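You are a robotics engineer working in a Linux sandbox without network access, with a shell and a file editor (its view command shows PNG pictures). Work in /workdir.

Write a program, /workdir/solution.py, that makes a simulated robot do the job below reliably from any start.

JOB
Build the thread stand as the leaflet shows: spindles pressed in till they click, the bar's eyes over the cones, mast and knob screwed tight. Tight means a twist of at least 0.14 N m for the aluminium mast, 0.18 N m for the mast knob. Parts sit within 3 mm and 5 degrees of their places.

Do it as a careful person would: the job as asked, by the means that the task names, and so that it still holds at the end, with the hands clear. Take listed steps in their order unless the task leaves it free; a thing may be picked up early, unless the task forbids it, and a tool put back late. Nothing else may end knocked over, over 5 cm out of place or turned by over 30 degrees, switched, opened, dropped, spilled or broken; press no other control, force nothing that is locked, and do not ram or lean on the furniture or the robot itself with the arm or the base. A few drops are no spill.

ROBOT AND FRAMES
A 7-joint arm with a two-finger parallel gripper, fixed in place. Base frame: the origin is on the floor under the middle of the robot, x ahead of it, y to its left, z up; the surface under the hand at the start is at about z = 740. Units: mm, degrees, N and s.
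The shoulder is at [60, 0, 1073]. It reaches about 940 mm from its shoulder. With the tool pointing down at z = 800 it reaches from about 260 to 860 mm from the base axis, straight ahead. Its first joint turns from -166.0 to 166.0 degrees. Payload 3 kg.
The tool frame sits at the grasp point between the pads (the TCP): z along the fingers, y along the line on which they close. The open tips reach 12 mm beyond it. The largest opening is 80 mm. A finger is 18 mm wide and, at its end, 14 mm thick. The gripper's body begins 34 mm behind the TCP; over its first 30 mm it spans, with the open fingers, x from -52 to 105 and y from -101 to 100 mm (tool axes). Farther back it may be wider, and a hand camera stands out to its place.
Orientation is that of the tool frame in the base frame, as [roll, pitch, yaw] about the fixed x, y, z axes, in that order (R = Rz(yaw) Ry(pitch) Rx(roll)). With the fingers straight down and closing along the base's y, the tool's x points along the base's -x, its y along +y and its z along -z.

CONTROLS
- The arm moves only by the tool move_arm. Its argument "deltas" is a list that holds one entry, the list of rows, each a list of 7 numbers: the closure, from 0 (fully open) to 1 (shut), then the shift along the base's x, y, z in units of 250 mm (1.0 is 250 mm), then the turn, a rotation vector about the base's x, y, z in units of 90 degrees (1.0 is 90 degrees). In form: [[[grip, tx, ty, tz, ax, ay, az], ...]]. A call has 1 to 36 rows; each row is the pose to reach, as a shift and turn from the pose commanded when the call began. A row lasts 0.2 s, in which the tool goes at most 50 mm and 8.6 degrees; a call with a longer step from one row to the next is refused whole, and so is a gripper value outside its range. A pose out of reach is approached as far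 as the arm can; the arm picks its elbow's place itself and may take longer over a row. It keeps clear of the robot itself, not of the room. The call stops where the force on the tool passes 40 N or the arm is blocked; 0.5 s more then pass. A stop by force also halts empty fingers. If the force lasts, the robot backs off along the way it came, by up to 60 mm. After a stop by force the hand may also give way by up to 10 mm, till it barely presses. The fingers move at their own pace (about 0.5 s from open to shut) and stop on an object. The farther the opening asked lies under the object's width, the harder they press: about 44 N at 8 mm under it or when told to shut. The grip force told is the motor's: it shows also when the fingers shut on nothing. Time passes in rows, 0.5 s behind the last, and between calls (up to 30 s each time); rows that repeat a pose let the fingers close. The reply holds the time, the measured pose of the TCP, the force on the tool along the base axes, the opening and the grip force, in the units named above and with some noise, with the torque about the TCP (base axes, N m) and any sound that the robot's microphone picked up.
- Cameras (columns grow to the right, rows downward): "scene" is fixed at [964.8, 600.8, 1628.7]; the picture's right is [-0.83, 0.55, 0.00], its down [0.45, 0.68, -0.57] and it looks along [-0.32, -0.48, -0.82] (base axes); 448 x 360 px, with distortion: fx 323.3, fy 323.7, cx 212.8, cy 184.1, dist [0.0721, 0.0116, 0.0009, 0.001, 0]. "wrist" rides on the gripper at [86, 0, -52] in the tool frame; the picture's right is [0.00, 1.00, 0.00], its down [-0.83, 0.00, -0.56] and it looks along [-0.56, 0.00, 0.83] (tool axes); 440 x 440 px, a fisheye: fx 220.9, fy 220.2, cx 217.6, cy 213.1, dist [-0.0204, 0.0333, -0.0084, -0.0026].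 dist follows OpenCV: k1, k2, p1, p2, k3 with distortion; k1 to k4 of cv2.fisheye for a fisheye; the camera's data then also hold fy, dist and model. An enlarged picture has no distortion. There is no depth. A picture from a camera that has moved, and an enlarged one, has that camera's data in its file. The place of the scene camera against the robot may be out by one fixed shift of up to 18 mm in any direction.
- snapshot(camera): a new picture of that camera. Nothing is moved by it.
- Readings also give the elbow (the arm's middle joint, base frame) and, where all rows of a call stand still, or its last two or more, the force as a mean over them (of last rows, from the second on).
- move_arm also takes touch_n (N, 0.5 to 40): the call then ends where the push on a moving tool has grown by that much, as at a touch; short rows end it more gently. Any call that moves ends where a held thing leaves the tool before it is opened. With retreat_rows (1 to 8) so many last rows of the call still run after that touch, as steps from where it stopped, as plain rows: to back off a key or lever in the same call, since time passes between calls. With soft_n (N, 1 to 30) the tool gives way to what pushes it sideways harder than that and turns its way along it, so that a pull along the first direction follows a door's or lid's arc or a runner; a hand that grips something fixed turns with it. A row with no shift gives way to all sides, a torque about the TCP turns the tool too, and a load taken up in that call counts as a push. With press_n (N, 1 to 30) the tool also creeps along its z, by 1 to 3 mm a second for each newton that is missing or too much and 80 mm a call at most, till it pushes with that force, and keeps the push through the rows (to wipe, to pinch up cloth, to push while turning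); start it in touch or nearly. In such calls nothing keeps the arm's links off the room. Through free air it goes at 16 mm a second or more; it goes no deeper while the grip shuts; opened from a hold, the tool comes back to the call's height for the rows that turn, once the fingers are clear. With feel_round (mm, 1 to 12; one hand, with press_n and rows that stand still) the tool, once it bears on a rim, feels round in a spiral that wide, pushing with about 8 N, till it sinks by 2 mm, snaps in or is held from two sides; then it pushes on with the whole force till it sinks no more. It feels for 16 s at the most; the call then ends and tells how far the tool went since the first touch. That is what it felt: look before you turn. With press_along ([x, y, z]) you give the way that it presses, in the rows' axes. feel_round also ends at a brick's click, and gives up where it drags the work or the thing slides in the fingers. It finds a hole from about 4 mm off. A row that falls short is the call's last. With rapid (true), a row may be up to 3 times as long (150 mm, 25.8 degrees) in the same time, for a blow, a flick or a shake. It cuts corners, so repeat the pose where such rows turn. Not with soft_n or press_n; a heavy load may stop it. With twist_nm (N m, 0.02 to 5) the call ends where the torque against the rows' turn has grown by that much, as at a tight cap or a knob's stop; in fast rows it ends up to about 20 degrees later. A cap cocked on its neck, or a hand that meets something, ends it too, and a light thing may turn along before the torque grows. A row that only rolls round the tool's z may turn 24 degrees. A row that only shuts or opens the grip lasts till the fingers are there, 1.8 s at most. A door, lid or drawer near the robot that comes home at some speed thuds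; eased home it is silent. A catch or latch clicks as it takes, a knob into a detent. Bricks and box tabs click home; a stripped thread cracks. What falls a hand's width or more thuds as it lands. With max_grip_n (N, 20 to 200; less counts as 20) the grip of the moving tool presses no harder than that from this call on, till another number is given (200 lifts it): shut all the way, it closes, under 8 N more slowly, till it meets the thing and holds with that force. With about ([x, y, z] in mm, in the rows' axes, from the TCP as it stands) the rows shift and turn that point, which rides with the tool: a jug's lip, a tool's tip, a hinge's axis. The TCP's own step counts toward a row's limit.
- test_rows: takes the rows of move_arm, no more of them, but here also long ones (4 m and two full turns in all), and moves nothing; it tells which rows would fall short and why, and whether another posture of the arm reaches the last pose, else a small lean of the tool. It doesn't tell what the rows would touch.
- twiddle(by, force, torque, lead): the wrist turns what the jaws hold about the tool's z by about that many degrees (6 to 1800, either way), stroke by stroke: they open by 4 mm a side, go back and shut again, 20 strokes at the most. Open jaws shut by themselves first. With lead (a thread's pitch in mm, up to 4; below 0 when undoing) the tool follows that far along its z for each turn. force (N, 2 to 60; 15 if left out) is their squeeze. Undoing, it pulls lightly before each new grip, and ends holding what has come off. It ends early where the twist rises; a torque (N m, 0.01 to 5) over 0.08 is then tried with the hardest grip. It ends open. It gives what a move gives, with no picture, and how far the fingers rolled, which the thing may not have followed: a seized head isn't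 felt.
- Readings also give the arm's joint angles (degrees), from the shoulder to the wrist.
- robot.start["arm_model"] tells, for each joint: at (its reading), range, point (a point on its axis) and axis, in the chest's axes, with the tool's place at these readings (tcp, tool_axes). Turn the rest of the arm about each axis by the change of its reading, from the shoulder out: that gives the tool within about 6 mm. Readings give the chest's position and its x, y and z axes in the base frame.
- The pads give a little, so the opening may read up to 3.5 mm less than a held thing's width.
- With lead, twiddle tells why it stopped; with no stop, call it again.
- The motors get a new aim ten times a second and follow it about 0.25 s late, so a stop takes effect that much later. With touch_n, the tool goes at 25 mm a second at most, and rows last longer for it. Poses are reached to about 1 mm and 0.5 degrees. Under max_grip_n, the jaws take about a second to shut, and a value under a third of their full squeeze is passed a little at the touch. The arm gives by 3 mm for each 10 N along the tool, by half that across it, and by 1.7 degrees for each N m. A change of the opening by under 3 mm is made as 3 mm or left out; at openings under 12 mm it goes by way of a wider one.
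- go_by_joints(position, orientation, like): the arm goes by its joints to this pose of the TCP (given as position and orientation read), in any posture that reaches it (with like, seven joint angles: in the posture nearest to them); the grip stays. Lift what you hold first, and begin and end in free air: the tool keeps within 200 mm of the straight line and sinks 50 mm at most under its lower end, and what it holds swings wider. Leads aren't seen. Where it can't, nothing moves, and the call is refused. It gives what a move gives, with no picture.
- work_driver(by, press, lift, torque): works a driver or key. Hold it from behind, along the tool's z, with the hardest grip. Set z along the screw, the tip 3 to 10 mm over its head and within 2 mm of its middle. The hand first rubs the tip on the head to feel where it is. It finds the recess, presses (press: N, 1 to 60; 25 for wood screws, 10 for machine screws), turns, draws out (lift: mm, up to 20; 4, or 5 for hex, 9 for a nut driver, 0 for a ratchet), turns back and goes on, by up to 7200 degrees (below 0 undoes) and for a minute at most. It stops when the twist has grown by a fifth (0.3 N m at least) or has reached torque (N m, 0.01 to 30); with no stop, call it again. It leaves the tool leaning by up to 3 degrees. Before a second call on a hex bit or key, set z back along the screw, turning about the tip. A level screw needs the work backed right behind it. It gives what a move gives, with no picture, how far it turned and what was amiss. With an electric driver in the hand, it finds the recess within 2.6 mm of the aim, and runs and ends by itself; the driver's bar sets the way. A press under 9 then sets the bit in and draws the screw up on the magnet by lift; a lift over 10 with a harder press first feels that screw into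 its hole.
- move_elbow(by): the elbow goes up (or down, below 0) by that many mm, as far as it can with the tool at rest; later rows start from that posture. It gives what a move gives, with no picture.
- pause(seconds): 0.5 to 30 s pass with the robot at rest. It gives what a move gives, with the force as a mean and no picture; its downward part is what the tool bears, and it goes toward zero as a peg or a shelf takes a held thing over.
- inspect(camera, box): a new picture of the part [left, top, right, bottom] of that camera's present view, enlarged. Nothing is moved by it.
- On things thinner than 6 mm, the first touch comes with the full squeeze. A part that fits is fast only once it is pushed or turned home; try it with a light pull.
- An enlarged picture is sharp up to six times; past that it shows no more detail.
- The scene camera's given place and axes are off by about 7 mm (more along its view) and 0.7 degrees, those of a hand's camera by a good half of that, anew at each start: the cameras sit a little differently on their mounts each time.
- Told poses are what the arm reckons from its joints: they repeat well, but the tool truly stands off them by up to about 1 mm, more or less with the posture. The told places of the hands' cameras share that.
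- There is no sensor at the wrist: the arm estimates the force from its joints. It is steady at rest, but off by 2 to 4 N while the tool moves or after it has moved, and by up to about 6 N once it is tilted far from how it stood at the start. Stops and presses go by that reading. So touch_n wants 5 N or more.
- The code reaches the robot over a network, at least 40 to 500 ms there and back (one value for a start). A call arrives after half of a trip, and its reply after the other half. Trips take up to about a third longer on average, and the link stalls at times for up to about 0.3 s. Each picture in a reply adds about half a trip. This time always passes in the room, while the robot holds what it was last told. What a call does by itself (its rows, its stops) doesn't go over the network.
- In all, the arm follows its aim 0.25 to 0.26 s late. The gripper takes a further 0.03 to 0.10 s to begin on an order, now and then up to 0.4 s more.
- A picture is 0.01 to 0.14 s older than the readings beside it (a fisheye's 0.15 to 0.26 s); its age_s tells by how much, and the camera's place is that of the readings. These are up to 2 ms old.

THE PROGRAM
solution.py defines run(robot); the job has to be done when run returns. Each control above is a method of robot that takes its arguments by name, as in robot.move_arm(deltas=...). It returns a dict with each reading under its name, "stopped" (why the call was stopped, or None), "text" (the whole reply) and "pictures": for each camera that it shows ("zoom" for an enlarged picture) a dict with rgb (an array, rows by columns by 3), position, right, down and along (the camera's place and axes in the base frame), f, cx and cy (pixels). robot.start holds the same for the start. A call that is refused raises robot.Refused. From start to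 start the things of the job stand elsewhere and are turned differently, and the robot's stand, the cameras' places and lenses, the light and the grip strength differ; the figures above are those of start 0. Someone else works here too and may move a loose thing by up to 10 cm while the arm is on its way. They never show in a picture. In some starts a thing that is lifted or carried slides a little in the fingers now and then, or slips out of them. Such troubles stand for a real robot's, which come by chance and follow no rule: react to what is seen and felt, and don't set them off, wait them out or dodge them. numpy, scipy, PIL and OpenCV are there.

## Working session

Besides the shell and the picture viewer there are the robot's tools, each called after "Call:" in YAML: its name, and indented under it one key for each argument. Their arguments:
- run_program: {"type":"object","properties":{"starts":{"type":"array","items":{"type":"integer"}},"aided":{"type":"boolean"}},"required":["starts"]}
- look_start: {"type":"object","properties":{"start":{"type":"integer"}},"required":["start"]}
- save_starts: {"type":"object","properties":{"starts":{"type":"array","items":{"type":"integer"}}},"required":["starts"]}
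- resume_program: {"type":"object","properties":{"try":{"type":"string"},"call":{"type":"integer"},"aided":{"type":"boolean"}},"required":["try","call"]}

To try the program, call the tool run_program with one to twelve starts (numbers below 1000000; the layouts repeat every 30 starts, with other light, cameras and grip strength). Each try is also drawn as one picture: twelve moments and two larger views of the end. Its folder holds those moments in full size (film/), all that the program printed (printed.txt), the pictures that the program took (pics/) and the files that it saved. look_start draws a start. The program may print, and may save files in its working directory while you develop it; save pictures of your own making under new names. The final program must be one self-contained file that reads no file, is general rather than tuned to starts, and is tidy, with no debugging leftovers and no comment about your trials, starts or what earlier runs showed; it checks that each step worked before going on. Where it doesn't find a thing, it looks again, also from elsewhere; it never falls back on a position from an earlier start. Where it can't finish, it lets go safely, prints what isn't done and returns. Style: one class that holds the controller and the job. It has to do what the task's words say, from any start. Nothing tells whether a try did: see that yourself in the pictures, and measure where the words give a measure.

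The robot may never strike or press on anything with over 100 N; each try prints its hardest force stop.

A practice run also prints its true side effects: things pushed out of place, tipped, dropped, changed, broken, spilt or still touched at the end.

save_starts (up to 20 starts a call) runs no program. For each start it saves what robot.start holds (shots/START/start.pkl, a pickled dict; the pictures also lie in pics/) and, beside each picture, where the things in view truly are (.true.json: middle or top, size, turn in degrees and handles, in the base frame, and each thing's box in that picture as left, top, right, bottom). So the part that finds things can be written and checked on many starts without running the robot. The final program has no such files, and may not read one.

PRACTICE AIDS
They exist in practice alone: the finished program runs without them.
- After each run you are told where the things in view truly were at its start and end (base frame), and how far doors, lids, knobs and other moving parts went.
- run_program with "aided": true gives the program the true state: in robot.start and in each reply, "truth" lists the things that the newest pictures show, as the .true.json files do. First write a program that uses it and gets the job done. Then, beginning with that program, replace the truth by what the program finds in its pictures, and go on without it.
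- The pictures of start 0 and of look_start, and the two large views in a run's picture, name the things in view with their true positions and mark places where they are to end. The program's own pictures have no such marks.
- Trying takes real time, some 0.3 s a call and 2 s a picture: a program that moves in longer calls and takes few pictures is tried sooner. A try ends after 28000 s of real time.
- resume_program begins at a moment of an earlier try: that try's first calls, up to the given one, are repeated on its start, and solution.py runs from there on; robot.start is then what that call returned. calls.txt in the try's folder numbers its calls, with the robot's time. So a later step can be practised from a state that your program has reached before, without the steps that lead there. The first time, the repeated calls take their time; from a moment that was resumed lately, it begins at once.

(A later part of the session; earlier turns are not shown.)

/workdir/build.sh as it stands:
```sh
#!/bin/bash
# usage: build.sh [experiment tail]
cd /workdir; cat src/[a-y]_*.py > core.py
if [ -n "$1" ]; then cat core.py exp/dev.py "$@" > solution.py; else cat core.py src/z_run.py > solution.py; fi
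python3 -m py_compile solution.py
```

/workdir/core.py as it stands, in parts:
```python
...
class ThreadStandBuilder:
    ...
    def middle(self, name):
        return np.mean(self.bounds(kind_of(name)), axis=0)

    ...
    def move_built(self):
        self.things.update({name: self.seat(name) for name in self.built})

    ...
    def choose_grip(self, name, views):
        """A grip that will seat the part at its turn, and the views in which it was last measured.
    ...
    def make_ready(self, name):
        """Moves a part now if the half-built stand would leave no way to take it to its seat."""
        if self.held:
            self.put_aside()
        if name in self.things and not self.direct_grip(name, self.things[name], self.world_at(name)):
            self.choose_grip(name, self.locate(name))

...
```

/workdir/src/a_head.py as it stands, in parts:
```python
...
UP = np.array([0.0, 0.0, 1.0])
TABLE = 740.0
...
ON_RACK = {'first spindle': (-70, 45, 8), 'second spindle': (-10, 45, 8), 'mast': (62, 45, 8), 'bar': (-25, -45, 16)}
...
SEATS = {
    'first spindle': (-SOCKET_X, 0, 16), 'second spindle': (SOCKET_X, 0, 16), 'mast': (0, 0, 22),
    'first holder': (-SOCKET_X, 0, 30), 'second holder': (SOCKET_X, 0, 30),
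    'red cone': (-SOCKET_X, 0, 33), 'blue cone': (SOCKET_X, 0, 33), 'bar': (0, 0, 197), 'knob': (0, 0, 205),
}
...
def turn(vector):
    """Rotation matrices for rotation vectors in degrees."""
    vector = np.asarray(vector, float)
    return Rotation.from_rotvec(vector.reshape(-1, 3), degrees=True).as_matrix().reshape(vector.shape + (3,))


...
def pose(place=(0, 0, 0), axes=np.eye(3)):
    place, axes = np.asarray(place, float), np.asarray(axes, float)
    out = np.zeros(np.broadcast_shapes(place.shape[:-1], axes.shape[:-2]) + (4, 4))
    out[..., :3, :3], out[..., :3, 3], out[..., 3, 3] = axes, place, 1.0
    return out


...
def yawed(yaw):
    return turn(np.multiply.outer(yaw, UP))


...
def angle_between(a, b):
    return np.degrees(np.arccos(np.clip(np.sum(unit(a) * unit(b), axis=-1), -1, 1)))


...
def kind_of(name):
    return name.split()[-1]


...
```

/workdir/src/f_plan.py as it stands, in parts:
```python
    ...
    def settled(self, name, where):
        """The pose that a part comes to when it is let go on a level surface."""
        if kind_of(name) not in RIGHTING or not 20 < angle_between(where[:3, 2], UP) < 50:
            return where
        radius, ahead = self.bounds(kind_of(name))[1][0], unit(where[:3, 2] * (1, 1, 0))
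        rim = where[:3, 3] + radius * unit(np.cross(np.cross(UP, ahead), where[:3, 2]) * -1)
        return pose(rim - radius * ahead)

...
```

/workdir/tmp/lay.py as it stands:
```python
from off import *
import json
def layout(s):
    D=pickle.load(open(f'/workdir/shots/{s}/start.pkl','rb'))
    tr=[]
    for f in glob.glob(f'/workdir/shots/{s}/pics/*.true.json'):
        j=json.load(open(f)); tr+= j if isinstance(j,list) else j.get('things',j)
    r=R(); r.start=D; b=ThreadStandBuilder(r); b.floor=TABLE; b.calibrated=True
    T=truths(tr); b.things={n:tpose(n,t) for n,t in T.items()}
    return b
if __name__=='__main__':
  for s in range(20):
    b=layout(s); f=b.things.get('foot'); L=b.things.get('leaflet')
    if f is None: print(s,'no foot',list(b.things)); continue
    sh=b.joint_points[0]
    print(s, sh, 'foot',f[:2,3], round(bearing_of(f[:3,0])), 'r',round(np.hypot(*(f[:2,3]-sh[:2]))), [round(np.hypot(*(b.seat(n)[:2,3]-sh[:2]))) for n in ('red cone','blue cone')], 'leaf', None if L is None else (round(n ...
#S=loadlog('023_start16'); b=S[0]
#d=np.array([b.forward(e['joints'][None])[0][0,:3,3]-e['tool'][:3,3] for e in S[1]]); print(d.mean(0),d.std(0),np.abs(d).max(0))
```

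```bash
cd /workdir; cat src/b_motion.py src/c_camera.py
```

```text
class ThreadStandBuilder:

    def __init__(self, robot):
        self.robot = robot
        self.reading = robot.start
        self.aim = self.tool
        self.heard = ''
        model = robot.start['arm_model']
        chest = pose(robot.start['chest position'], np.array(robot.start['chest axes']).T)
        self.joint_zero = np.array(model['at'], float)
        self.joint_range = np.array(model['range'], float)
        self.joint_points = apply(chest, model['point'])
        self.joint_axes = unit(np.array(model['axis']) @ chest[:3, :3].T)
        self.tool_zero = chest @ pose(model['tcp'], Rotation.from_matrix(np.array(model['tool_axes']).T).as_matrix())
        self.hand_skin = skin(HAND_BOXES, HAND_ROUNDS)
        self.finger_skin = skin(FINGER_BOXES, gap=6.0)
        self.closure = float(np.clip(1 - robot.start['gripper_width'] / 80, 0, 1))
        self.camera_error = np.zeros(6)
        self.floor = TABLE + LEAFLET_TOP
        self.overviews = []
        self.first_overviews = []
        self.ruled_out = []
        self.calibrated = False
        self.looks = {}
        self.things = {}
        self.held = None
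        self.in_hand = None
        self.picked = None
        self.misses = 0
        self.built = []
        self.lenses = {camera: self.view_of(picture, camera == 'wrist')
                       for camera, picture in robot.start['pictures'].items()}

    # ------------------------------------------------------------------ readings

    def call(self, control, **arguments):
        reply = getattr(self.robot, control)(**arguments)
        if 'position' in reply:
            self.reading = reply
        self.heard += ' '.join(line for line in reply['text'].splitlines() if line.startswith('heard'))
        if self.held:
            self.things[self.held] = self.tool @ self.in_hand
        if control == 'twiddle':
            self.closure = float(np.clip(1 - self.opening / 80, 0, 1))
        if control == 'twiddle' or reply.get('stopped') or 'press_n' in arguments:
            self.aim = self.tool
        return reply

    @property
    def tool(self):
        axes = Rotation.from_euler('xyz', self.reading['orientation'], degrees=True).as_matrix()
        return pose(self.reading['position'], axes)

    @property
    def joints(self):
        return np.array(self.reading['joint angles'], float)

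    @property
    def bent_joints(self):
        """The joints to plan from: a fully stretched elbow would not show which way it bends."""
        return np.where(np.arange(7) == 3, np.maximum(self.joints, 38), self.joints)

    @property
    def opening(self):
        return self.reading['gripper_width']

    # ------------------------------------------------------------------ kinematics

    def forward(self, joints):
        """The tool's poses and the joints' points and axes, for rows of joint angles."""
        angles = np.radians(joints - self.joint_zero)
        axes, shift = np.tile(np.eye(3), (len(joints), 1, 1)), np.zeros((len(joints), 3))
        points, directions = np.empty((2, len(joints), 7, 3))
        for i, (point, (x, y, z)) in enumerate(zip(self.joint_points, self.joint_axes)):
            points[:, i], directions[:, i] = axes @ point + shift, axes @ (x, y, z)
            cross, angle = np.array([[0, -z, y], [z, 0, -x], [-y, x, 0]]), angles[:, i, None, None]
            axes = axes @ (np.eye(3) + np.sin(angle) * cross + (1 - np.cos(angle)) * (cross @ cross))
            shift = points[:, i] - axes @ point
        return pose(shift, axes) @ self.tool_zero, points, directions

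    def converge(self, joints, goals, rounds, elbow_up=False):
        """Takes the least joint motion toward the goals, as the arm does. Gives joints and their room."""
        for _ in range(rounds + 1):
            tools, points, directions = self.forward(joints)
            miss = np.c_[(goals[:, :3, 3] - tools[:, :3, 3]) / 1000,
                         np.radians(turn_vector(goals[:, :3, :3] @ np.swapaxes(tools[:, :3, :3], 1, 2)))]
            slopes = np.concatenate([np.cross(directions, tools[:, None, :3, 3] - points) / 1000, directions], axis=2)
            if elbow_up:
                slopes[:, 2] = 0
            normal = np.swapaxes(slopes, 1, 2) @ slopes + 1e-4 * np.eye(6)
            step = np.degrees(slopes @ np.linalg.solve(normal, miss[..., None]))[..., 0]
            joints = joints + step / np.maximum(1, np.abs(step).max(axis=1, keepdims=True) / 30)
        if elbow_up:
            joints[:, 6] = (joints[:, 6] - self.joint_range[6].mean() + 180) % 360 + self.joint_range[6].mean() - 180
        return joints, np.where(np.abs(miss).max(axis=1) < 0.002, self.joint_room(joints), -90)

    def joint_room(self, joints):
        """The degrees left to a joint's limit, to a stretched elbow or to a folded wrist."""
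        room = np.minimum(joints - self.joint_range[:, 0], self.joint_range[:, 1] - joints).min(axis=1)
        return np.minimum.reduce([room, joints[:, 3] - 28, 145 - joints[:, 5]])

    def postures(self, goals):
        """Elbow-up joint angles for tool poses, with the degrees left to the nearest limit."""
        wrists = goals[:, :3, 3] - 200 * goals[:, :3, 2] - self.joint_points[0]
        bearing = bearing_of(wrists)
        seeds = np.tile([0.0, 20, 0, 100, 0, 60, 0], (len(goals), 1))
        seeds[:, 0], seeds[:, 6] = bearing, bearing + 180 - self.split(goals)[1]
        return self.converge(self.converge(seeds, goals, 10, elbow_up=True)[0], goals, 3)

    @staticmethod
    def split(poses):
        """A tool's orientation as the swing of its z from straight down, and the yaw before that swing."""
        lean = swing(-UP, poses[..., :3, 2])
        level = np.swapaxes(turn(lean), -1, -2) @ poses[..., :3, :3]
        return lean, bearing_of(level[..., 0])

    # ------------------------------------------------------------------ clearance

    def around(self):
        """The things that are not in the hand."""
        return {name: where for name, where in self.things.items() if name != self.held}

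    def clearance(self, tools, joints=None, opening=None, load=None, things=None, cap=30.0):
        """For each tool pose, the gap from hand, load (points in the tool frame) and arm to all around."""
        finger = self.finger_skin + (0, (self.opening if opening is None else opening) / 2, 0)
        own = np.vstack([self.hand_skin, finger, finger * (1, -1, 1)] + ([] if load is None else [load]))
        groups = grouped(own)
        middles = groups.mean(axis=1)
        centres, radii = apply(tools, middles), np.linalg.norm(groups - middles[:, None], axis=2).max(axis=1)
        gaps = np.minimum(cap, (tools[:, 2, :3] @ own.T).min(axis=1) + tools[:, 2, 3] - self.floor)
        if joints is not None:
            balls, sizes = self.arm_balls(joints)
            gaps = np.minimum(gaps, (balls[..., 2] - sizes).min(axis=1) - self.floor)
            centres, radii = np.concatenate([centres, balls], axis=1), np.r_[radii, sizes]
        for name, where in (self.around() if things is None else things).items():
            kind, back = kind_of(name), np.linalg.inv(where)
            low, high = self.bounds(kind)
            local = apply(back, centres)
            outside = np.maximum.reduce(np.moveaxis(np.maximum(low - local, local - high), -1, 0))
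            rows, columns = np.nonzero(outside < radii + gaps[:, None])
            if not len(rows):
                continue
            apart, hand = distance_to(kind, local[rows, columns]) - radii[columns], columns < len(groups)
            hand &= apart < gaps[rows]
            apart[hand] = distance_to(kind, apply(back @ tools[rows[hand]], groups[columns[hand]])).min(axis=1)
            np.minimum.at(gaps, rows, apart)
        return gaps

    @staticmethod
    @functools.cache
    def bounds(kind):
        if kind == 'leaflet':
            return np.array([-LEAFLET_HALF, 0, 0]) - 8, np.array([LEAFLET_HALF, LEAFLET_DEPTH, LEAFLET_TOP]) + 8
        boxes = list(BOXES.get(kind, ())) + [(x - r, x + r, y - r, y + r, z0, z1)
                                             for x, y, z0, z1, r, _ in ROUNDS.get(kind, ())]
        return np.min(boxes, axis=0)[0::2], np.max(boxes, axis=0)[1::2]

    def arm_balls(self, joints):
        """Balls that enclose the arm from the shoulder to the flange."""
        tools, points, directions = self.forward(joints)
        elbow, wrist, along, side = points[:, 3], points[:, 5], directions[:, 4], directions[:, 5]
        housing = [tools[:, :3, 3] - back * tools[:, :3, 2] for back in (180, 207, 235)]
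        balls = [(centre, 50) for centre in housing]
        balls += [(elbow + aside * directions[:, 3], 78) for aside in (-58, 0, 58)]
        balls += [(points[:, 1] + out * directions[:, 2], 80) for out in (150, 210, 270)]
        balls += [((housing[1] + wrist) / 2, 56)]
        balls += [(wrist - back * along + aside * side, size) for back, aside, size in
                  ((0, 0, 58), (0, 70, 58), (60, 82, 46), (115, 80, 46), (170, 55, 54), (215, 15, 60), (260, 0, 60),
                   (305, 0, 60))]
        return np.stack([centre for centre, _ in balls], axis=1), np.array([size for _, size in balls], float)

    @staticmethod
    def skin_of(name):
        return skin(BOXES.get(kind_of(name), ()), ROUNDS.get(kind_of(name), ()))

    def width_in(self, name, in_hand, margin=0.0):
        """How wide a part is between the pads, or within a margin about them."""
        x, y, z = apply(in_hand, skin(BOXES.get(kind_of(name), ()), ROUNDS.get(kind_of(name), ()), gap=3.0)).T
        return 2 * np.abs(y[(np.abs(x) < 9 + margin) & (np.abs(z - 3) < 9 + margin)]).max(initial=0)

    def opening_for(self, name, in_hand):
        """The opening with which the fingers pass a part. Those at the mast's shaft must pass its head too."""
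        return min(80.0, self.width_in(name, in_hand, 60.0 if name == 'mast' else 2.0) + 13)

    def load_points(self):
        """The held thing's surface in the tool frame."""
        return apply(self.in_hand, self.skin_of(self.held)) if self.held else None

    # ------------------------------------------------------------------ moving

    def line(self, start, end, spin=0, step=40.0, turn_step=7.5):
        """Poses from start (left out) to end; spin adds whole turns of yaw to the shorter way round."""
        (lean0, yaw0), (lean1, yaw1) = self.split(start), self.split(end)
        yaw = (yaw1 - yaw0 + 180) % 360 - 180 + 360 * spin
        shift = end[:3, 3] - start[:3, 3]
        count = max(np.linalg.norm(shift) / step, (abs(yaw) + np.linalg.norm(lean1 - lean0)) / turn_step, 1)
        part = np.linspace(0, 1, int(np.ceil(count)) + 1)[1:]
        return pose(start[:3, 3] + part[:, None] * shift,
                    turn(lean0 + part[:, None] * (lean1 - lean0)) @ tool_axes(yaw0 + part * yaw))

    def run_rows(self, poses, **options):
        """Drives the tool through these poses, easing into the last. Gives the reason if it was stopped.

        Rows count from the pose last commanded, which is kept in self.aim and checked against the readings.
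        """
        if not options:
            before = poses[-2] if len(poses) > 1 else self.aim
            poses = np.concatenate([poses[:-1], between(before, poses[-1], [0.6, 0.85, 0.95, 0.985, 1.0])])
        poses = np.concatenate([poses, poses[-1:]])
        for chunk in np.array_split(poses, 1 + len(poses) // 20):
            rows = np.c_[np.full(len(chunk), self.closure), (chunk - self.aim)[:, :3, 3] / 250,
                         turn_vector(chunk[:, :3, :3] @ self.aim[:3, :3].T) / 90]
            stopped = self.call('move_arm', deltas=[rows.tolist()], **options)['stopped']
            if stopped:
                return stopped
            self.aim = chunk[-1]
        if np.linalg.norm(self.reading['force']) < 4.5:
            self.aim = between(self.aim, self.tool, 0.25 if near(self.aim, self.tool, 1.8, 0.8) else 0.9)
        return None

    def slide(self, goal, step=15.0, **options):
        """A straight move that may end at a touch. Gives the reason if it was stopped."""
        return self.run_rows(self.line(self.aim, goal, step=step, turn_step=5.0), **options)

    def set_opening(self, width, **options):
        self.closure = float(np.clip(1 - width / 80, 0, 1))
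        return self.call('move_arm', deltas=[[[self.closure] + [0.0] * 6] * 2], **options)

    def routes(self, start, goal):
        """Corner poses of plain ways from start to goal, the low and short ones first, and the leg on which to turn."""
        low = min(start[2, 3], goal[2, 3])
        yield [start, goal], 0
        for height in (low + 30, low + 70, low + 120, low + 180, 1080, 1160, 1240):
            above = [shifted(end, UP * max(0, height - end[2, 3])) for end in (start, goal)]
            yield [start, *above, goal], 1
            for push in (70, 140) if 'leaflet' in self.things else ():
                outer = [shifted(end, -push * self.things['leaflet'][:3, 1]) for end in above]
                yield [start, above[0], *outer, above[1], goal], 2
            for pull in (70, 160):
                yield [start, *(shifted(end, -pull * unit(end[:3, 3] * (1, 1, 0))) for end in above), goal], 1

    def plain_ways(self, goal, goal_joints):
        """Rows along each of the routes, turning the way round that the last joint allows."""
        change = goal_joints - self.joints
        shortest = (self.split(goal)[1] - self.split(self.aim)[1] + 180) % 360 - 180
        spin = int(np.round((change[0] + change[2] - change[6] - shortest) / 360))
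        for corners, turning_leg in self.routes(self.aim, goal):
            yield np.concatenate([self.line(a, b, spin * (i == turning_leg), 30.0 if self.held else 45.0)
                                  for i, (a, b) in enumerate(zip(corners, corners[1:]))
                                  if i == turning_leg or not np.allclose(a, b, atol=0.01)])

    def winding_ways(self, goal, goal_joints, clear):
        """Rows along the shortest ways through a net of random postures, whose links are checked as they are needed."""
        random, count = np.random.default_rng(), 600
        spread = np.exp(random.uniform(np.log(15), np.log(200), (count, 1)))
        stops = between(self.aim, goal, np.clip(random.uniform(-0.6, 1.6, count), 0, 1))
        shifts, leans = spread * random.normal(size=(2, count, 3))
        shifts[:, 2] = np.abs(shifts[:, 2])
        stops = pose(stops[:, :3, 3] + shifts, turn(leans * (0.06, 0.06, 0.5)) @ stops[:, :3, :3])
        nodes, room = self.postures(stops)
        nodes = np.vstack([self.converge(self.bent_joints[None], self.aim[None], 3)[0], goal_joints,
                           nodes[room > 10][clear(stops[room > 10], nodes[room > 10], 3.0)]])
        lengths = np.abs(nodes[:, None] - nodes) @ JOINT_LEVERS
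        costs, legs = lengths ** 1.2 + 60, {}
        for _ in range(400):
            distances, onward = dijkstra(costs, indices=1, return_predecessors=True)
            if np.isinf(distances[0]):
                return
            links = [(0, onward[0])]
            while links[-1][1] != 1:
                links.append((links[-1][1], onward[links[-1][1]]))
            for a, b in links:
                if (a, b) not in legs:
                    joints = np.linspace(nodes[a], nodes[b], 2 + int(lengths[a, b] / 35))[1:]
                    legs[a, b] = self.forward(joints)[0]
                    if not clear(legs[a, b], joints, 1.0).all():
                        break
            else:
                yield np.concatenate([legs[link] for link in links])
                a, b = links[random.integers(len(links))]
            costs[a, b] = costs[b, a] = np.inf

    def find_way(self, goal, winding=False):
        """Rows to the goal that keep clear of all things and of the joints' limits, or None."""
        ends, load = np.array([self.aim, goal]), self.load_points()
        (goal_joints,), (goal_room,) = self.postures(goal[None])
        if goal_room < 0:
            return None
        end_gaps = self.clearance(ends, np.array([self.joints, goal_joints]), load=load)
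        least_room = min(3, self.joint_room(self.joints[None])[0] - 1)

        def clear(poses, joints, extra):
            away = np.linalg.norm(poses[:, None, :3, 3] - ends[:, :3, 3], axis=2)
            wanted = (end_gaps - 1.5 + slope * away + np.minimum(extra, away / 10)).min(axis=1, initial=most + extra)
            return self.clearance(poses, joints, load=load) >= wanted

        def passable(rows):
            fine = np.concatenate([self.line(a, b, step=12.0, turn_step=4.0) for a, b in zip([self.aim, *rows], rows)])
            if not clear(fine, None, 0.0).all():
                return False
            joints = [self.bent_joints[None]]
            for row in rows:
                after, room = self.converge(joints[-1], row[None], 3)
                if room[0] < least_room:
                    return False
                joints.append(after)
            return clear(rows, np.vstack(joints[1:]), -3.0).all()
        for most, slope in ((20, 0.05), (8, 0)):
            ways = self.winding_ways(goal, goal_joints, clear) if winding else self.plain_ways(goal, goal_joints)
            for rows in filter(passable, itertools.islice(ways, 40)):
                return rows
        return None

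    def lift_elbow(self, swivel=8.0):
        """Brings the elbow back to the top if it has swung aside by more than this. The tool stays where it is."""
        if abs(self.joints[2]) > 20:
            self.call('move_elbow', by=150)
        wanted = self.postures(self.aim[None])[0][0]
        halfway = self.forward((self.joints + wanted)[None] / 2)[0][0]
        if abs(self.joints[2]) > swivel and near(halfway, self.aim, 10, 4) and np.abs(wanted - self.joints).max() < 60:
            self.aim = self.tool
            self.call('go_by_joints', position=self.reading['position'], orientation=self.reading['orientation'],
                      like=wanted.tolist())

    def travel(self, goal):
        """Takes the tool to a pose in free air."""
        for swivel, winding in ((30, False), (8, True), (0, True)):
            self.lift_elbow(swivel)
            rows = self.find_way(goal, winding)
            if rows is not None:
                return self.follow(rows)
        raise Setback('no clear way')

    def follow(self, rows):
        stopped = self.run_rows(rows)
        if stopped:
            raise Setback(f'stopped on the way: {stopped}')

    # ------------------------------------------------------------------ pictures

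    def view_of(self, picture, wrist):
        view = {key: picture[key] for key in ('f', 'cx', 'cy')}
        view.update(rgb=np.asarray(picture['rgb']), eye=np.array(picture['position'], float),
                    axes=unit([picture[key] for key in ('right', 'down', 'along')]),
                    fy=picture.get('fy', picture['f']), model=picture.get('model'), dist=picture.get('dist'),
                    tool=self.tool if wrist else None, opening=self.opening, load=self.load_points(), maps={})
        return view

    def snapshot(self, camera='wrist'):
        return self.view_of(self.call('snapshot', camera=camera)['pictures'][camera], camera == 'wrist')

    def close_up(self, place, size, camera='wrist'):
        """An enlarged picture that shows about `size` mm around a place."""
        lens = self.lenses[camera]
        if camera == 'wrist':
            moved = self.tool @ np.linalg.inv(lens['tool'])
            lens = dict(lens, eye=apply(moved, [lens['eye']])[0], axes=lens['axes'] @ moved[:3, :3].T, tool=self.tool)
        middle, distance = self.project(lens, np.asarray(place, float))
        height, width = lens['rgb'].shape[:2]
        half = np.clip(np.arctan(size / 2 / distance) * lens['f'], 36, 140)
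        middle = np.clip(middle, half, np.array([width, height]) - half)
        box = [int(round(v)) for v in (*(middle - half), *(middle + half))]
        return self.view_of(self.call('inspect', camera=camera, box=box)['pictures']['zoom'], camera == 'wrist')

    def true_camera(self, view, error=None):
        """A view's eye and axes, with the hand camera's mounting error taken out."""
        if view['tool'] is None:
            return view['eye'], view['axes']
        error, tool = self.camera_error if error is None else error, view['tool'][:3, :3]
        return view['eye'] + tool @ error[:3], view['axes'] @ turn(tool @ error[3:]).T

    def project(self, view, points, error=None):
        """Pixels of points, and their distances from the camera."""
        eye, axes = self.true_camera(view, error)
        x, y, z = np.moveaxis((points - eye) @ axes.T, -1, 0)
        off_axis, k = np.hypot(x, y) + 1e-9, view['dist']
        if view['model'] == 'fisheye':
            angle = np.minimum(np.arctan2(off_axis, z), 1.5)
            scale = angle * np.polyval([*k[::-1], 1], angle ** 2) / off_axis
        else:
            scale = 1 / np.maximum(z, 0.2 * off_axis)
            if view['model']:
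                scale = scale * np.polyval([k[4], k[1], k[0], 1], np.minimum((off_axis * scale) ** 2, 1.5))
        pixels = np.stack([view['f'] * x * scale + view['cx'], view['fy'] * y * scale + view['cy']], axis=-1)
        return pixels, np.hypot(off_axis, z)

    def hidden(self, points, eye, bodies, depth=1.0):
        """Which points lie behind one of these (kind, pose) bodies, seen from the eye(s)."""
        reach = np.linalg.norm(eye - points, axis=-1, keepdims=True)
        steps = np.minimum(np.r_[2:20:2, 20:100:4, 100:340:8], reach - 25)
        rays = points[..., None, :] + steps[..., None] * ((eye - points) / reach)[..., None, :]
        covered = np.zeros(rays.shape[:-1], bool)
        for kind, where in bodies:
            local = (rays - where[:3, 3]) @ where[:3, :3]
            low, high = self.bounds(kind)
            near = ((local > low) & (local < high)).all(axis=-1)
            if near.any():
                covered[near] |= distance_to(kind, local[near]) < -depth
        return covered.any(axis=-1)

    def bodies(self, *but):
        return [(kind_of(name), where) for name, where in self.around().items() if name not in but]

    def go_to_view(self, place, name=None, others=(), distance=230.0, tilts=(0, 17, 34), yaw_apart=0):
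        """Aims the hand camera at a place, from a side that adds to the other views."""
        grid = np.array(list(itertools.product(np.arange(0, 360, 15.0), tilts, (1.0, 1.25, 1.6))))
        axes = tool_axes(grid[:, 0], grid[:, 1])
        eyes = place - (distance * grid[:, 2:]) * (axes @ CAMERA_ALONG)
        goals = pose(eyes - axes @ CAMERA_AT, axes)
        joints, room = self.postures(goals)
        merit = -np.abs(joints - self.joints).sum(axis=1) / 100 - 4 * grid[:, 2]
        if name in SEATS:
            merit -= grid[:, 1] / 15
        for view in others:
            merit += np.minimum(angle_between(view['eye'] - place, eyes - place), 42) / 6
            merit += np.minimum(angle_between(view['tool'][:3, 0] * (1, 1, 0), axes[..., 0] * (1, 1, 0)), yaw_apart) / 10
        around = place + skin(rounds=[(0, 0, 0, 8, 14, 14)], gap=12.0)
        good = np.flatnonzero(room > 8)
        good = good[self.clearance(goals[good], joints[good], load=self.load_points()) > 22]
        merit[good] -= 12 * self.hidden(around[None], eyes[good, None], self.bodies(name)).mean(axis=1)
        good = good[np.argsort(-merit[good])]
        for best, winding in [(best, False) for best in good[:12]] + [(best, True) for best in good[:3]]:
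            rows = self.find_way(goals[best], winding)
            if rows is not None:
                return self.follow(rows)
        raise Setback('no place to look from')
```

```bash
cd /workdir; cat src/e_find.py; cat tmp/cov.py; cat tmp/covs.sh; cat tmp/fails.txt
```

```text
    # ------------------------------------------------------------------ finding things

    def centre(self, name):
        return apply(self.things[name], [self.middle(name)])[0]

    def picture_of(self, name):
        return self.close_up(self.centre(name), 1.15 * np.ptp(self.bounds(kind_of(name)), axis=0).max() + 35)

    def overview(self, bearing, radius=640.0):
        """A wide picture, looking straight down."""
        axes = tool_axes(bearing, 34.0)
        self.travel(pose(yawed(bearing) @ (radius, 0, TABLE + 450) - axes @ CAMERA_AT, axes))
        return self.close_up(yawed(bearing) @ (radius + 60, 0, TABLE), 640)

    def find(self, name, views):
        """Looks for a thing in these views: first at its last place, then everywhere."""
        if name in self.things:
            last = self.things[name]
            where = self.climb(name, last[None], views, self.slack(name))[0]
            if self.score(name, where[None], views, 2.0)[0] > FOUND + 0.1:
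                self.things[name] = last if near(where, last, 2, 1) else where
                return True
        where, score = self.search(name, views)
        if score > FOUND:
            self.things[name] = where
        return score > FOUND

    def find_work(self):
        """Finds the leaflet and the foot, beginning where the scene camera is aimed."""
        scene = self.lenses['scene']
        aim = scene['eye'] + scene['axes'][2] * (TABLE - scene['eye'][2]) / scene['axes'][2, 2]
        for aside in (0, 30, -30, 60, -60):
            views = [self.overview(bearing_of(aim) + aside), self.snapshot()]
            self.find('leaflet', views)
            if self.find('foot', views):
                self.things.pop('leaflet', None)
                return views[1]
        raise Setback('the foot is not found')

    def find_boards(self, views):
        """Finds the two boards. The rack is the one, and lies the way round, that shows its parts."""
        if 'rack' in self.things and self.score('rack', self.things['rack'][None], views, 3.0)[0] > FOUND:
            return
        self.things.pop('rack', None)
        boards = [self.things.pop(name) for name in [n for n in ('tray', 'other tray') if self.find(n, views)]]
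        ways = [(i, board @ pose(axes=yawed(flip))) for i, board in enumerate(boards) for flip in (0.0, 180.0)]
        scores = [sum(self.score(name, (rack @ pose(place))[None], views, 4.0)[0] for name, place in ON_RACK.items())
                  for _, rack in ways]
        if max(scores, default=0) > FOUND:
            index, self.things['rack'] = ways[np.argmax(scores)]
            self.things.update({name: self.things['rack'] @ pose(place) for name, place in ON_RACK.items()
                                if name not in (*self.built, self.held)})
            del boards[index]
        self.things.update(zip(('tray', 'other tray'), boards))

    def find_parts(self):
        """Finds the boards and the loose parts in the overviews. Tells whether none is missing."""
        self.find_boards(self.overviews)
        return all([name in self.things and kind_of(name) in ('spindle', 'mast') or self.find(name, self.overviews)
                    for name in SEATS if name not in (*self.built, self.held)])

    def survey(self):
        """Looks down on the work from several sides and finds all that is not yet built."""
        views = [] if 'foot' in self.things else [self.find_work()]
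        bearing = bearing_of(self.centre('foot'))
        for stations in (((23, 640), (0, 640), (-23, 640)), ((-40, 560), (-12, 740), (12, 740), (40, 560), (0, 520))):
            views += [self.overview(bearing + aside, radius) for aside, radius in stations]
            self.overviews = [view for view in views if not view['model']]
            if all([self.find('leaflet', views), self.find('foot', self.overviews), self.find_parts()]):
                break
        if 'leaflet' not in self.things or 'mast' not in self.things and not self.calibrated:
            raise Setback('the tall things are not found')
        self.floor = TABLE
        self.first_overviews = self.first_overviews or self.overviews
        self.move_built()

    def calibrate(self):
        """Looks at the foot from all round, which gives both its place and how the hand camera is mounted."""
        def seen_in(view):
            where = self.climb('foot', self.things['foot'][None], [view], 1.5 * self.slack('foot'), blur=5.0, tries=200)
            return self.fit('foot', where[0], [view], self.slack('foot'))
        views, seen_at = [], []
        for _ in range(5):
            self.go_to_view(self.centre('foot'), 'foot', views, tilts=(-15, 0, 34), yaw_apart=80)
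            views.append(self.close_up(self.centre('foot'), 210))
            seen_at.append(seen_in(views[-1]))
            if self.score('foot', seen_at[-1][None], views[-1:])[0] < FOUND:
                raise Setback('the foot does not show where it was')
        where = self.fit('foot', on_table(seen_at[-1]), views, FLAT_SLACK, seen_at=seen_at)
        seen_at = [where] * len(views) + [self.climb('foot', where[None], [view], FLAT_SLACK)[0] for view in self.overviews]
        where = self.fit('foot', where, views + self.overviews, FLAT_SLACK, seen_at=seen_at)
        if min(self.score('foot', where[None], [view])[0] for view in views) < FOUND:
            self.camera_error = np.zeros(6)
            raise Setback('the views of the foot do not agree')
        self.things['foot'], self.calibrated = where, True
        self.things['leaflet'] = self.climb('leaflet', on_table(self.things['leaflet'])[None], self.overviews, FLAT_SLACK)[0]
        for name in ('rack', 'tray', 'other tray'):
            self.things.pop(name, None)
        self.find_parts()

    def move_built(self):
        self.things.update({name: self.seat(name) for name in self.built})

    def lookalikes(self, name, views):
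        """Poses that the first looks at a part may confuse with its last one, the likeliest first.

        It may be nearer or farther. A long one that lies may be shifted along itself, and be turned over. The bar on
        the mast may point any way.
        """
        last, centre, size = self.things[name], self.centre(name), np.ptp(self.bounds(kind_of(name)), axis=0)
        if name not in SEATS or len(views) > 2:
            return np.array([last])
        along, ray = last[:3, size.argmax()], unit(centre - views[0]['eye'])
        up, turns, slides = unit(UP - along[2] * along), [np.eye(3)], [0]
        if name == 'bar' and centre[2] > TABLE + SEATS[name][2]:
            turns = yawed(np.arange(-90, 90, 5.0))
        elif size.max() > 60 and abs(along[2]) < 0.5:
            slides = np.arange(-40, 41, 4)
            level = np.c_[along, np.cross(up, along), up] @ last[:3, :3].T
            turns += [level, turn(90 * along) @ level] if name == 'bar' else [turn(180 * up)]
        depths = np.arange(-15, 16, 3) if len(views) > 1 else [0]
        poses = np.array([pose(centre + depth * ray + slide * along, turned) @ shifted(last, -centre)
                          for turned, depth, slide in itertools.product(turns, depths, slides)])
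        return poses[np.argsort(-self.score(name, poses, views, 2.0))]

    def refine(self, name, views):
        """Fits a thing's pose to close views. Tells whether each of them shows it there.

        Where the views leave a doubt, the thing is taken to stand upright.
        """
        last, slack = self.things[name], self.slack(name)
        ends = self.climb(name, np.array([last, last, *self.lookalikes(name, views)[:3]]), views, slack, blur=2.5)[:1]
        if name == 'knob':
            leans = np.vstack([ring(0, 0, 0, lean, count)[:, :3] for lean, count in ((0, 1), (15, 6), (30, 10), (90, 10), (180, 1))])
            starts = pose(apply(ends[0], [self.middle(name)]), turn(leans)) @ pose(-self.middle(name))
            ends = self.climb(name, starts, views, slack / 2, blur=1.5, tries=30)[:4]
        fits = [self.fit(name, where, views, slack) for where in ends]
        for where in (*fits, last):
            if angle_between(where[:3, 2], UP) < 12:
                where = self.nudged(name, where, np.r_[0, 0, 0, swing(where[:3, 2], UP)])
                fits.append(self.fit(name, where, views, slack * (1, 1, 1, 0, 0, 1)))
        scores = np.array([[self.score(name, where[None], [view])[0] for view in views] for where in fits])
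        tilts = angle_between(np.array(fits)[:, :3, 2], UP)
        best = np.argmax(scores.mean(axis=1) + 0.05 * (tilts < 0.01) + 0.05 * (tilts < 45))
        if scores[best].mean() < FOUND + 0.03 * (len(views) > 1) or scores[best].min() < 0.65 * FOUND:
            return False
        self.things[name] = fits[best]
        self.move_built()
        return True

    def measure(self, name):
        """Looks at a thing from two sides. Gives the views, or None if it is not at its last place."""
        views = []
        for _ in range(2):
            self.go_to_view(self.centre(name), name, views, 215 + self.middle(name)[2] * 0.8)
            views.append(self.picture_of(name))
            if not self.refine(name, views):
                return None
        return views

    def guesses(self, name):
        """Where a thing may be: at its last place, where a new survey shows it, or in one of its own places."""
        yield self.things.get(name)
        for _ in range(2):
            if name != 'foot':
                self.things.pop(name, None)
            self.survey()
            yield self.things.get(name)
            if name in self.things and name in SEATS:
                self.ruled_out.append((name, self.centre(name)))
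            if name in ON_RACK and 'rack' in self.things:
                yield self.things['rack'] @ pose(ON_RACK[name])
            if name in SEATS:
                yield self.seat(name)

    def locate(self, name):
        """Measures a thing, and searches for it if it has been moved. Gives the views."""
        self.ruled_out = []
        for guess in self.guesses(name):
            if guess is not None:
                self.things[name] = guess
                views = self.measure(name)
                if views:
                    return views
        if name != 'foot':
            self.things.pop(name, None)
        raise Setback(f'the {name} is not found')
import os; os.environ['OMP_NUM_THREADS']='1'; os.environ['OPENBLAS_NUM_THREADS']='1'
from lay import *
class Fake(ThreadStandBuilder):
    def locate(self, name): return []
    def colour_share(self, views, places, colour, size):
        return 1.0*(np.abs((bearing_of(places)-bearing_of(self.centre('foot'))+180)%360-180)<45)
    def pick_up(self, name, tool, in_hand, views): self.held,self.in_hand=name,in_hand; self.ops.append('pick '+name)
    def put_down(self, tool): self.things[self.held]=self.settled(self.held,tool@self.in_hand); self.held=None
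    def set_opening(self,w): self.reading=dict(self.reading,gripper_width=w)
    def travel(self,g): pass
    def lift_elbow(self): pass
    def slide(self,*a,**k): pass
    def rise(self,h): pass
    def shove(self,name,*a):
        ok=super().shove(name,*a)
        if ok:
            self.ops.append('shove')
            w=self.things[name]
            if name=='bar' and w[2,2]<0.7:
                c=self.centre(name); self.things[name]=pose((c[0],c[1],c[2]-10),yawed(bearing_of(w[:3,0])))
        return ok
REST={'holder':[.5,.35,.15],'knob':[.5,.1,.4],'bar':[.8,.2],'cone':[.25,.73,.02],'spindle':[0,1],'mast':[0,1]}
NAMESQ=['first holder','second holder','knob','bar','red cone','blue cone','first spindle','second spindle','mast']
def case(i):
    rng=np.random.default_rng(i); s=i%20; name=NAMESQ[(i//20+i)%9]; kind=kind_of(name)
    b=layout(s); b.__class__=Fake; b.ops=[]
    if any(n not in b.things for n in ('foot','leaflet',name)): return None
    if 'rack' not in b.things and 'mast' in b.things: b.things['rack']=b.things['mast']@pose(-np.array(ON_RACK['mast'],float))
    start=b.centre(name); b.things=b.world_at(name); b.built=list(itertools.takewhile(lambda o:o!=name,SEATS))
    for n in b.things:
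        if kind_of(n) in('holder','knob','cone') and n not in b.built:
            c=b.centre(n); h=b.middle(n)[2]
            if kind_of(n)=='cone' and c[2]<780:
                ax=yawed(bearing_of(b.things[n][:3,0]))@turn([95.,0,0]); b.things[n]=pose(c-ax@b.middle(n),ax)
    k=rng.choice(len(REST[kind]),p=REST[kind]); tilt,h=RESTS[kind][k]
    body=b.skin_of(name); body=np.vstack([body,(body-b.middle(name))*(1,1,.3)+b.middle(name),(body-b.middle(name))*(.3,.3,1)+b.middle(name)]); others=[(n,w) for n,w in b.things.items() if n!=name]
    for _ in range(300):
        t=rng.uniform(.1,1); p=start*(1-t)+t*b.seat(name)[:3,3]+rng.normal(size=3)*rng.choice([25,50,90])
        ax=yawed(rng.uniform(0,360))@turn([float(tilt),0,0])
        for sup in (0,8,16):
            w=pose(np.r_[p[:2],TABLE+sup+h]-ax@b.middle(name),ax)
            if b.room_at(apply(w,body),others).min()>-1.2 and min(b.room_at(apply(v,b.skin_of(n)),[(name,w)]).min() for n,v in others if n!='leaflet')>-1.2 and (sup==0 or b.room_at(np.r_[p[:2],TABLE+sup-1][None],others)[0]<0): break
        else: continue
        break
    else: return None
    b.things[name]=w; b.overviews=[]; b.aim=b.tool
    return b,name,s,tilt
def solve(b,name):
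    for _ in range(2):
        try:
            b.choose_grip(name,[]); return 'ok'
        except Setback as e: msg=str(e)
    return msg
def one(i):
    c=case(i)
    if not c: return
    b,name,s,tilt=c; t0=time.process_time(); p=b.centre(name); L=apply(np.linalg.inv(b.things['leaflet']),[p])[0]; F=apply(np.linalg.inv(b.things['foot']),[p])[0]
    res=solve(b,name)
    print(i,s,name.replace(' ','_'),tilt,'OK' if res=='ok' else 'FAIL',f'r={np.hypot(p[0]-60,p[1]):.0f} leaf={L[:2].round()} foot={F[:2].round()} z={p[2]:.0f} {time.process_time()-t0:.0f}s',b.ops,flush=True)
if __name__=='__main__':
    from multiprocessing import Pool
    ids=eval(sys.argv[1])
    with Pool(2) as P: list(P.imap_unordered(one,ids))
sed -E 's/(first|second|red|blue)_//' $1 | awk '{k=$3" "$4; n[k]++; if($5=="FAIL")f[k]++} END{for(k in n)print k, f[k]+0"/"n[k]}' | sort
192,132,175,80,166,3,63,158,98,72,55,46,183,5,108,138,43,86,152,178,92,32,203,135,23,160,100,131,105,51,25,205,102,164,96,59,24,101,16,144,41,204,84,161,
```

```bash
cd /workdir; sed -i 's/where\[:3, 2\]) \* -1)/where[:3, 2]))/' src/f_plan.py; grep -n "rim = " src/f_plan.py; ./build.sh; cd tmp; python3 - <<'E'
from lay import *
b=layout(0)
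ax=yawed(30.)@turn([0,40.,0]); w=pose(np.array([500,0,TABLE+30.5])-ax@b.middle('first holder'),ax)
print(b.settled('first holder',w)[:3,3], w[:3,3])
ax=yawed(30.)@turn([0,40.,0]); w=pose(np.array([500,0,TABLE+16])-ax@b.middle('knob'),ax)
print(b.settled('knob',w)[:3,3], w[:3,3])
E
(time timeout 560 python3 cov.py "[$(cat fails.txt)]" > cov1.txt) 2>&1 | tail -3; bash covs.sh cov1.txt; cat cov1.txt
```

```text
111:        rim = where[:3, 3] + radius * unit(np.cross(np.cross(UP, ahead), where[:3, 2]))
[485.42  -8.42 740.25] [491.09  -5.14 758.24]
[492.51  -4.33 740.23] [495.55  -2.57 749.87]
real	9m20.011s
user	0m0.251s
sys	0m0.030s
bar 0 4/7
bar 90 5/6
cone 95 2/2
holder 0 1/1
holder 115 1/4
knob 180 2/2
mast 89 3/4
spindle 90 6/16
132 12 bar 0 OK r=652 leaf=[ -55. -148.] foot=[57. 31.] z=760 2s []
175 15 bar 0 OK r=714 leaf=[ -35. -240.] foot=[-49. -33.] z=760 1s []
80 0 bar 0 OK r=771 leaf=[  95. -287.] foot=[ 47. -37.] z=760 2s []
166 6 bar 0 FAIL r=799 leaf=[ -24. -223.] foot=[80. 39.] z=760 40s ['shove']
3 3 bar 0 FAIL r=903 leaf=[ 303. -274.] foot=[ 23. 327.] z=744 27s []
63 3 bar 0 FAIL r=946 leaf=[ 205. -343.] foot=[120. 256.] z=744 21s []
192 12 bar 0 FAIL r=560 leaf=[-143.  -68.] foot=[-62.  32.] z=760 150s ['shove', 'shove', 'shove', 'shove', 'shove', 'shove', 'shove', 'shove', 'shove', 'shove']
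158 18 bar 90 FAIL r=630 leaf=[  26. -132.] foot=[-101.   71.] z=750 68s ['shove']
72 12 bar 90 OK r=667 leaf=[  18. -143.] foot=[109.  84.] z=750 73s ['shove']
55 15 bar 90 FAIL r=870 leaf=[  96. -381.] foot=[  82. -173.] z=750 10s []
98 18 bar 90 FAIL r=643 leaf=[  17. -147.] foot=[-86.  79.] z=750 114s ['shove', 'shove']
183 3 bar 90 FAIL r=885 leaf=[  33. -298.] foot=[134.  79.] z=750 14s []
5 5 blue_cone 95 FAIL r=834 leaf=[-152. -291.] foot=[-176.  -31.] z=762 22s ['shove']
46 6 bar 90 FAIL r=872 leaf=[ 202. -244.] foot=[133. 260.] z=758 59s ['shove', 'shove']
108 8 blue_cone 95 FAIL r=879 leaf=[-236. -373.] foot=[ 216. -167.] z=762 14s []
138 18 first_holder 115 FAIL r=538 leaf=[-86. -41.] foot=[-57. -66.] z=759 12s []
86 6 first_holder 115 OK r=643 leaf=[-436.   20.] foot=[-218. -335.] z=759 6s ['pick first holder']
43 3 first_holder 115 OK r=601 leaf=[-245.   51.] foot=[-106. -297.] z=759 30s ['shove', 'pick first holder', 'pick first holder']
152 12 first_spindle 90 FAIL r=554 leaf=[-110.  -58.] foot=[-43.  62.] z=746 26s []
178 18 first_spindle 90 OK r=608 leaf=[  54. -107.] foot=[-139.   65.] z=754 2s []
92 12 first_spindle 90 OK r=612 leaf=[ 71. -63.] foot=[ 94. 179.] z=754 2s []
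32 12 first_spindle 90 OK r=624 leaf=[ -39. -115.] foot=[48. 66.] z=746 9s ['pick first spindle']
135 15 first_spindle 90 OK r=727 leaf=[  73. -240.] foot=[ 59. -33.] z=762 1s []
23 3 first_spindle 90 OK r=799 leaf=[ 113. -208.] foot=[ 23. 125.] z=746 26s ['shove']
160 0 first_spindle 90 OK r=812 leaf=[  79. -334.] foot=[ 17. -75.] z=746 19s ['shove']
100 0 first_spindle 90 FAIL r=864 leaf=[ -56. -400.] foot=[-133.  -94.] z=746 26s []
131 11 knob 180 FAIL r=533 leaf=[ 77. -25.] foot=[127.  10.] z=748 5s []
105 5 knob 180 FAIL r=592 leaf=[ 33. -57.] foot=[106.  64.] z=748 5s []
51 11 mast 89 FAIL r=597 leaf=[ 52. -94.] foot=[ 60. -20.] z=767 4s []
203 3 first_spindle 90 FAIL r=636 leaf=[140. -39.] foot=[-145.   96.] z=746 101s ['shove']
25 5 mast 89 OK r=706 leaf=[ 109. -162.] foot=[112. -65.] z=751 7s ['shove', 'shove', 'shove']
205 5 mast 89 FAIL r=805 leaf=[ -10. -273.] foot=[-47. -94.] z=751 8s ['shove', 'shove']
102 2 mast 89 FAIL r=877 leaf=[ 221. -333.] foot=[-169. -176.] z=751 10s ['shove', 'shove']
164 4 second_holder 0 FAIL r=922 leaf=[-362. -314.] foot=[-358.   19.] z=756 9s []
59 19 second_spindle 90 OK r=639 leaf=[  68. -157.] foot=[ 38. -23.] z=762 2s []
24 4 second_spindle 90 OK r=705 leaf=[ 292. -115.] foot=[323.  78.] z=754 4s []
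96 16 second_holder 115 OK r=768 leaf=[-119. -221.] foot=[ -55. -216.] z=759 14s ['pick second holder', 'pick second holder']
101 1 second_spindle 90 OK r=745 leaf=[  67. -267.] foot=[-112.   34.] z=746 3s []
16 16 second_spindle 90 FAIL r=836 leaf=[ 229. -257.] foot=[104.  96.] z=746 36s ['shove']
41 1 second_spindle 90 OK r=856 leaf=[ 106. -374.] foot=[-109.  147.] z=746 3s []
204 4 second_spindle 90 FAIL r=872 leaf=[  44. -341.] foot=[ 34. -91.] z=746 21s []
84 4 second_spindle 90 FAIL r=934 leaf=[ 152. -392.] foot=[ 129. -164.] z=746 23s []
```

```bash
cd /workdir/tmp; cat lay.py; cat > norm.py <<'E'
import os; os.environ['OMP_NUM_THREADS']='1'; os.environ['OPENBLAS_NUM_THREADS']='1'
from cov import *
def one(s):
    b=layout(s); b.__class__=Fake; b.ops=[]; b.overviews=[]; b.aim=b.tool
    if 'rack' not in b.things and 'mast' in b.things: b.things['rack']=b.things['mast']@pose(-np.array(ON_RACK['mast'],float))
    out=[]; t0=time.process_time()
    for name in SEATS:
        if name not in b.things: out.append(name+' ?'); continue
        try: b.make_ready(name)
        except Setback as e: out.append('READY:'+str(e))
    for name in SEATS:
        if name not in b.things: continue
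        try:
            tool,ih,_=b.choose_grip(name,[])
            out.append(f"{name[:1]}{kind_of(name)[:1]}:{angle_between(ih[:3,2],-UP):.0f}/{np.linalg.inv(ih)[0,3]:.0f},{np.linalg.inv(ih)[2,3]:.0f}")
        except Setback as e: out.append('FAIL:'+str(e))
        b.built.append(name); b.move_built()
    print(s,f'{time.process_time()-t0:.0f}s',' '.join(out),b.ops,flush=True)
if __name__=='__main__':
    from multiprocessing import Pool
    with Pool(2) as P: list(P.imap(one,range(20)))
E
timeout 560 python3 norm.py
```

```text
from off import *
import json
def layout(s):
    D=pickle.load(open(f'/workdir/shots/{s}/start.pkl','rb'))
    tr=[]
    for f in glob.glob(f'/workdir/shots/{s}/pics/*.true.json'):
        j=json.load(open(f)); tr+= j if isinstance(j,list) else j.get('things',j)
    r=R(); r.start=D; b=ThreadStandBuilder(r); b.floor=TABLE; b.calibrated=True
    T=truths(tr); b.things={n:tpose(n,t) for n,t in T.items()}
    return b
if __name__=='__main__':
  for s in range(20):
    b=layout(s); f=b.things.get('foot'); L=b.things.get('leaflet')
    if f is None: print(s,'no foot',list(b.things)); continue
    sh=b.joint_points[0]
    print(s, sh, 'foot',f[:2,3], round(bearing_of(f[:3,0])), 'r',round(np.hypot(*(f[:2,3]-sh[:2]))), [round(np.hypot(*(b.seat(n)[:2,3]-sh[:2]))) for n in ('red cone','blue cone')], 'leaf', None if L is None else (round(np.hypot(*(L[:2,3]-sh[:2]))), round(np.linalg.norm(L[:2,3]-f[:2,3]))), len(b.things))
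#S=loadlog('023_start16'); b=S[0]
#d=np.array([b.forward(e['joints'][None])[0][0,:3,3]-e['tool'][:3,3] for e in S[1]]); print(d.mean(0),d.std(0),np.abs(d).max(0))
1 2s fs:0/0,85 ss:0/0,85 mm:0/0,168 fh:0/0,28 sh:0/0,28 rc:0/0,86 bc:0/0,86 bb:0/0,14 kk:0/0,15 []
0 3s fs:0/0,85 ss:0/0,85 mm:0/0,168 fh:0/0,28 sh:0/0,28 rc:0/0,86 bc:0/0,86 bb:6/24,13 kk:0/0,15 []
2 5s fs:0/0,85 ss:0/0,85 mm:0/0,168 fh:24/0,28 sh:0/0,28 rc:0/0,86 bc:0/0,86 bb:0/24,14 kk:0/0,15 []
3 10s fs:0/0,85 ss:0/0,85 mm:0/0,168 fh:0/0,28 sh:0/0,28 rc:0/0,86 bc:24/-0,86 bb:8/0,15 kk:0/0,15 []
4 10s fs:0/0,85 ss:0/0,85 mm:0/0,168 fh:6/-0,28 sh:6/-0,28 rc:6/-0,86 bc:0/0,86 bb:0/0,14 kk:0/0,18 []
5 5s fs:0/0,85 ss:0/0,85 mm:0/0,168 fh:24/0,28 sh:0/0,28 rc:0/0,86 bc:0/0,86 bb:8/0,15 kk:0/0,15 []
7 3s fs:0/0,85 ss:0/0,85 mm:0/0,168 fh:0/0,28 sh:0/0,28 rc:0/0,86 bc:0/0,86 bb:0/0,14 kk:0/0,18 []
8 1s fs:0/0,85 ss:0/0,85 mm:0/0,168 fh:0/0,28 sh:0/0,28 rc:0/0,86 bc:0/0,86 bb:0/0,14 kk:0/0,15 []
9 1s fs:0/0,85 ss:0/0,85 mm:0/0,168 fh:0/0,28 sh:0/0,28 rc:0/0,86 bc:0/0,86 bb:0/0,14 kk:0/0,15 []
6 7s fs:0/0,85 ss:0/0,85 mm:6/-0,168 fh:0/0,28 sh:0/0,28 rc:0/0,86 bc:0/0,86 bb:14/68,15 kk:0/0,18 []
10 1s fs:0/0,85 ss:0/0,85 mm:0/0,168 fh:0/0,28 sh:0/0,28 rc:0/0,86 bc:0/0,86 bb:0/0,14 kk:0/0,15 []
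11 3s fs:0/0,85 ss:0/0,85 mm:0/0,168 fh:0/0,28 sh:0/0,28 rc:0/0,86 bc:0/0,86 bb:0/0,14 kk:6/-0,17 []
12 3s fs:0/0,85 ss:0/0,85 mm:0/0,168 fh:0/0,28 sh:0/0,28 rc:0/0,86 bc:0/0,86 bb:0/0,14 kk:0/0,18 []
14 1s fs:0/0,85 ss:0/0,85 mm:0/0,168 fh:0/0,28 sh:0/0,28 rc:0/0,86 bc:0/0,86 bb:0/0,14 kk:0/0,15 []
15 1s fs:0/0,85 ss:0/0,85 mm:0/0,168 fh:0/0,28 sh:0/0,28 rc:0/0,86 bc:0/0,86 bb:0/0,14 kk:0/0,15 []
13 5s fs:0/0,85 ss:0/0,85 mm:0/0,168 fh:0/0,28 sh:24/-0,28 rc:0/0,86 bc:12/0,86 bb:0/24,14 kk:0/0,15 []
17 2s fs:0/0,85 ss:0/0,85 mm:0/0,168 fh:0/0,28 sh:0/0,28 rc:0/0,86 bc:0/0,86 bb:6/-0,14 kk:0/0,15 []
18 1s fs:0/0,85 ss:0/0,85 mm:0/0,168 fh:0/0,28 sh:0/0,28 rc:0/0,86 bc:0/0,86 bb:0/0,14 kk:0/0,15 []
19 2s fs:0/0,85 ss:0/0,85 mm:0/0,168 fh:0/0,28 sh:0/0,28 rc:0/0,86 bc:0/0,86 bb:0/0,14 kk:0/0,15 []
16 10s fs:0/0,85 ss:0/0,85 mm:0/0,168 fh:0/0,28 sh:0/0,28 rc:0/0,86 bc:6/-0,86 bb:10/24,13 kk:0/0,15 []
```

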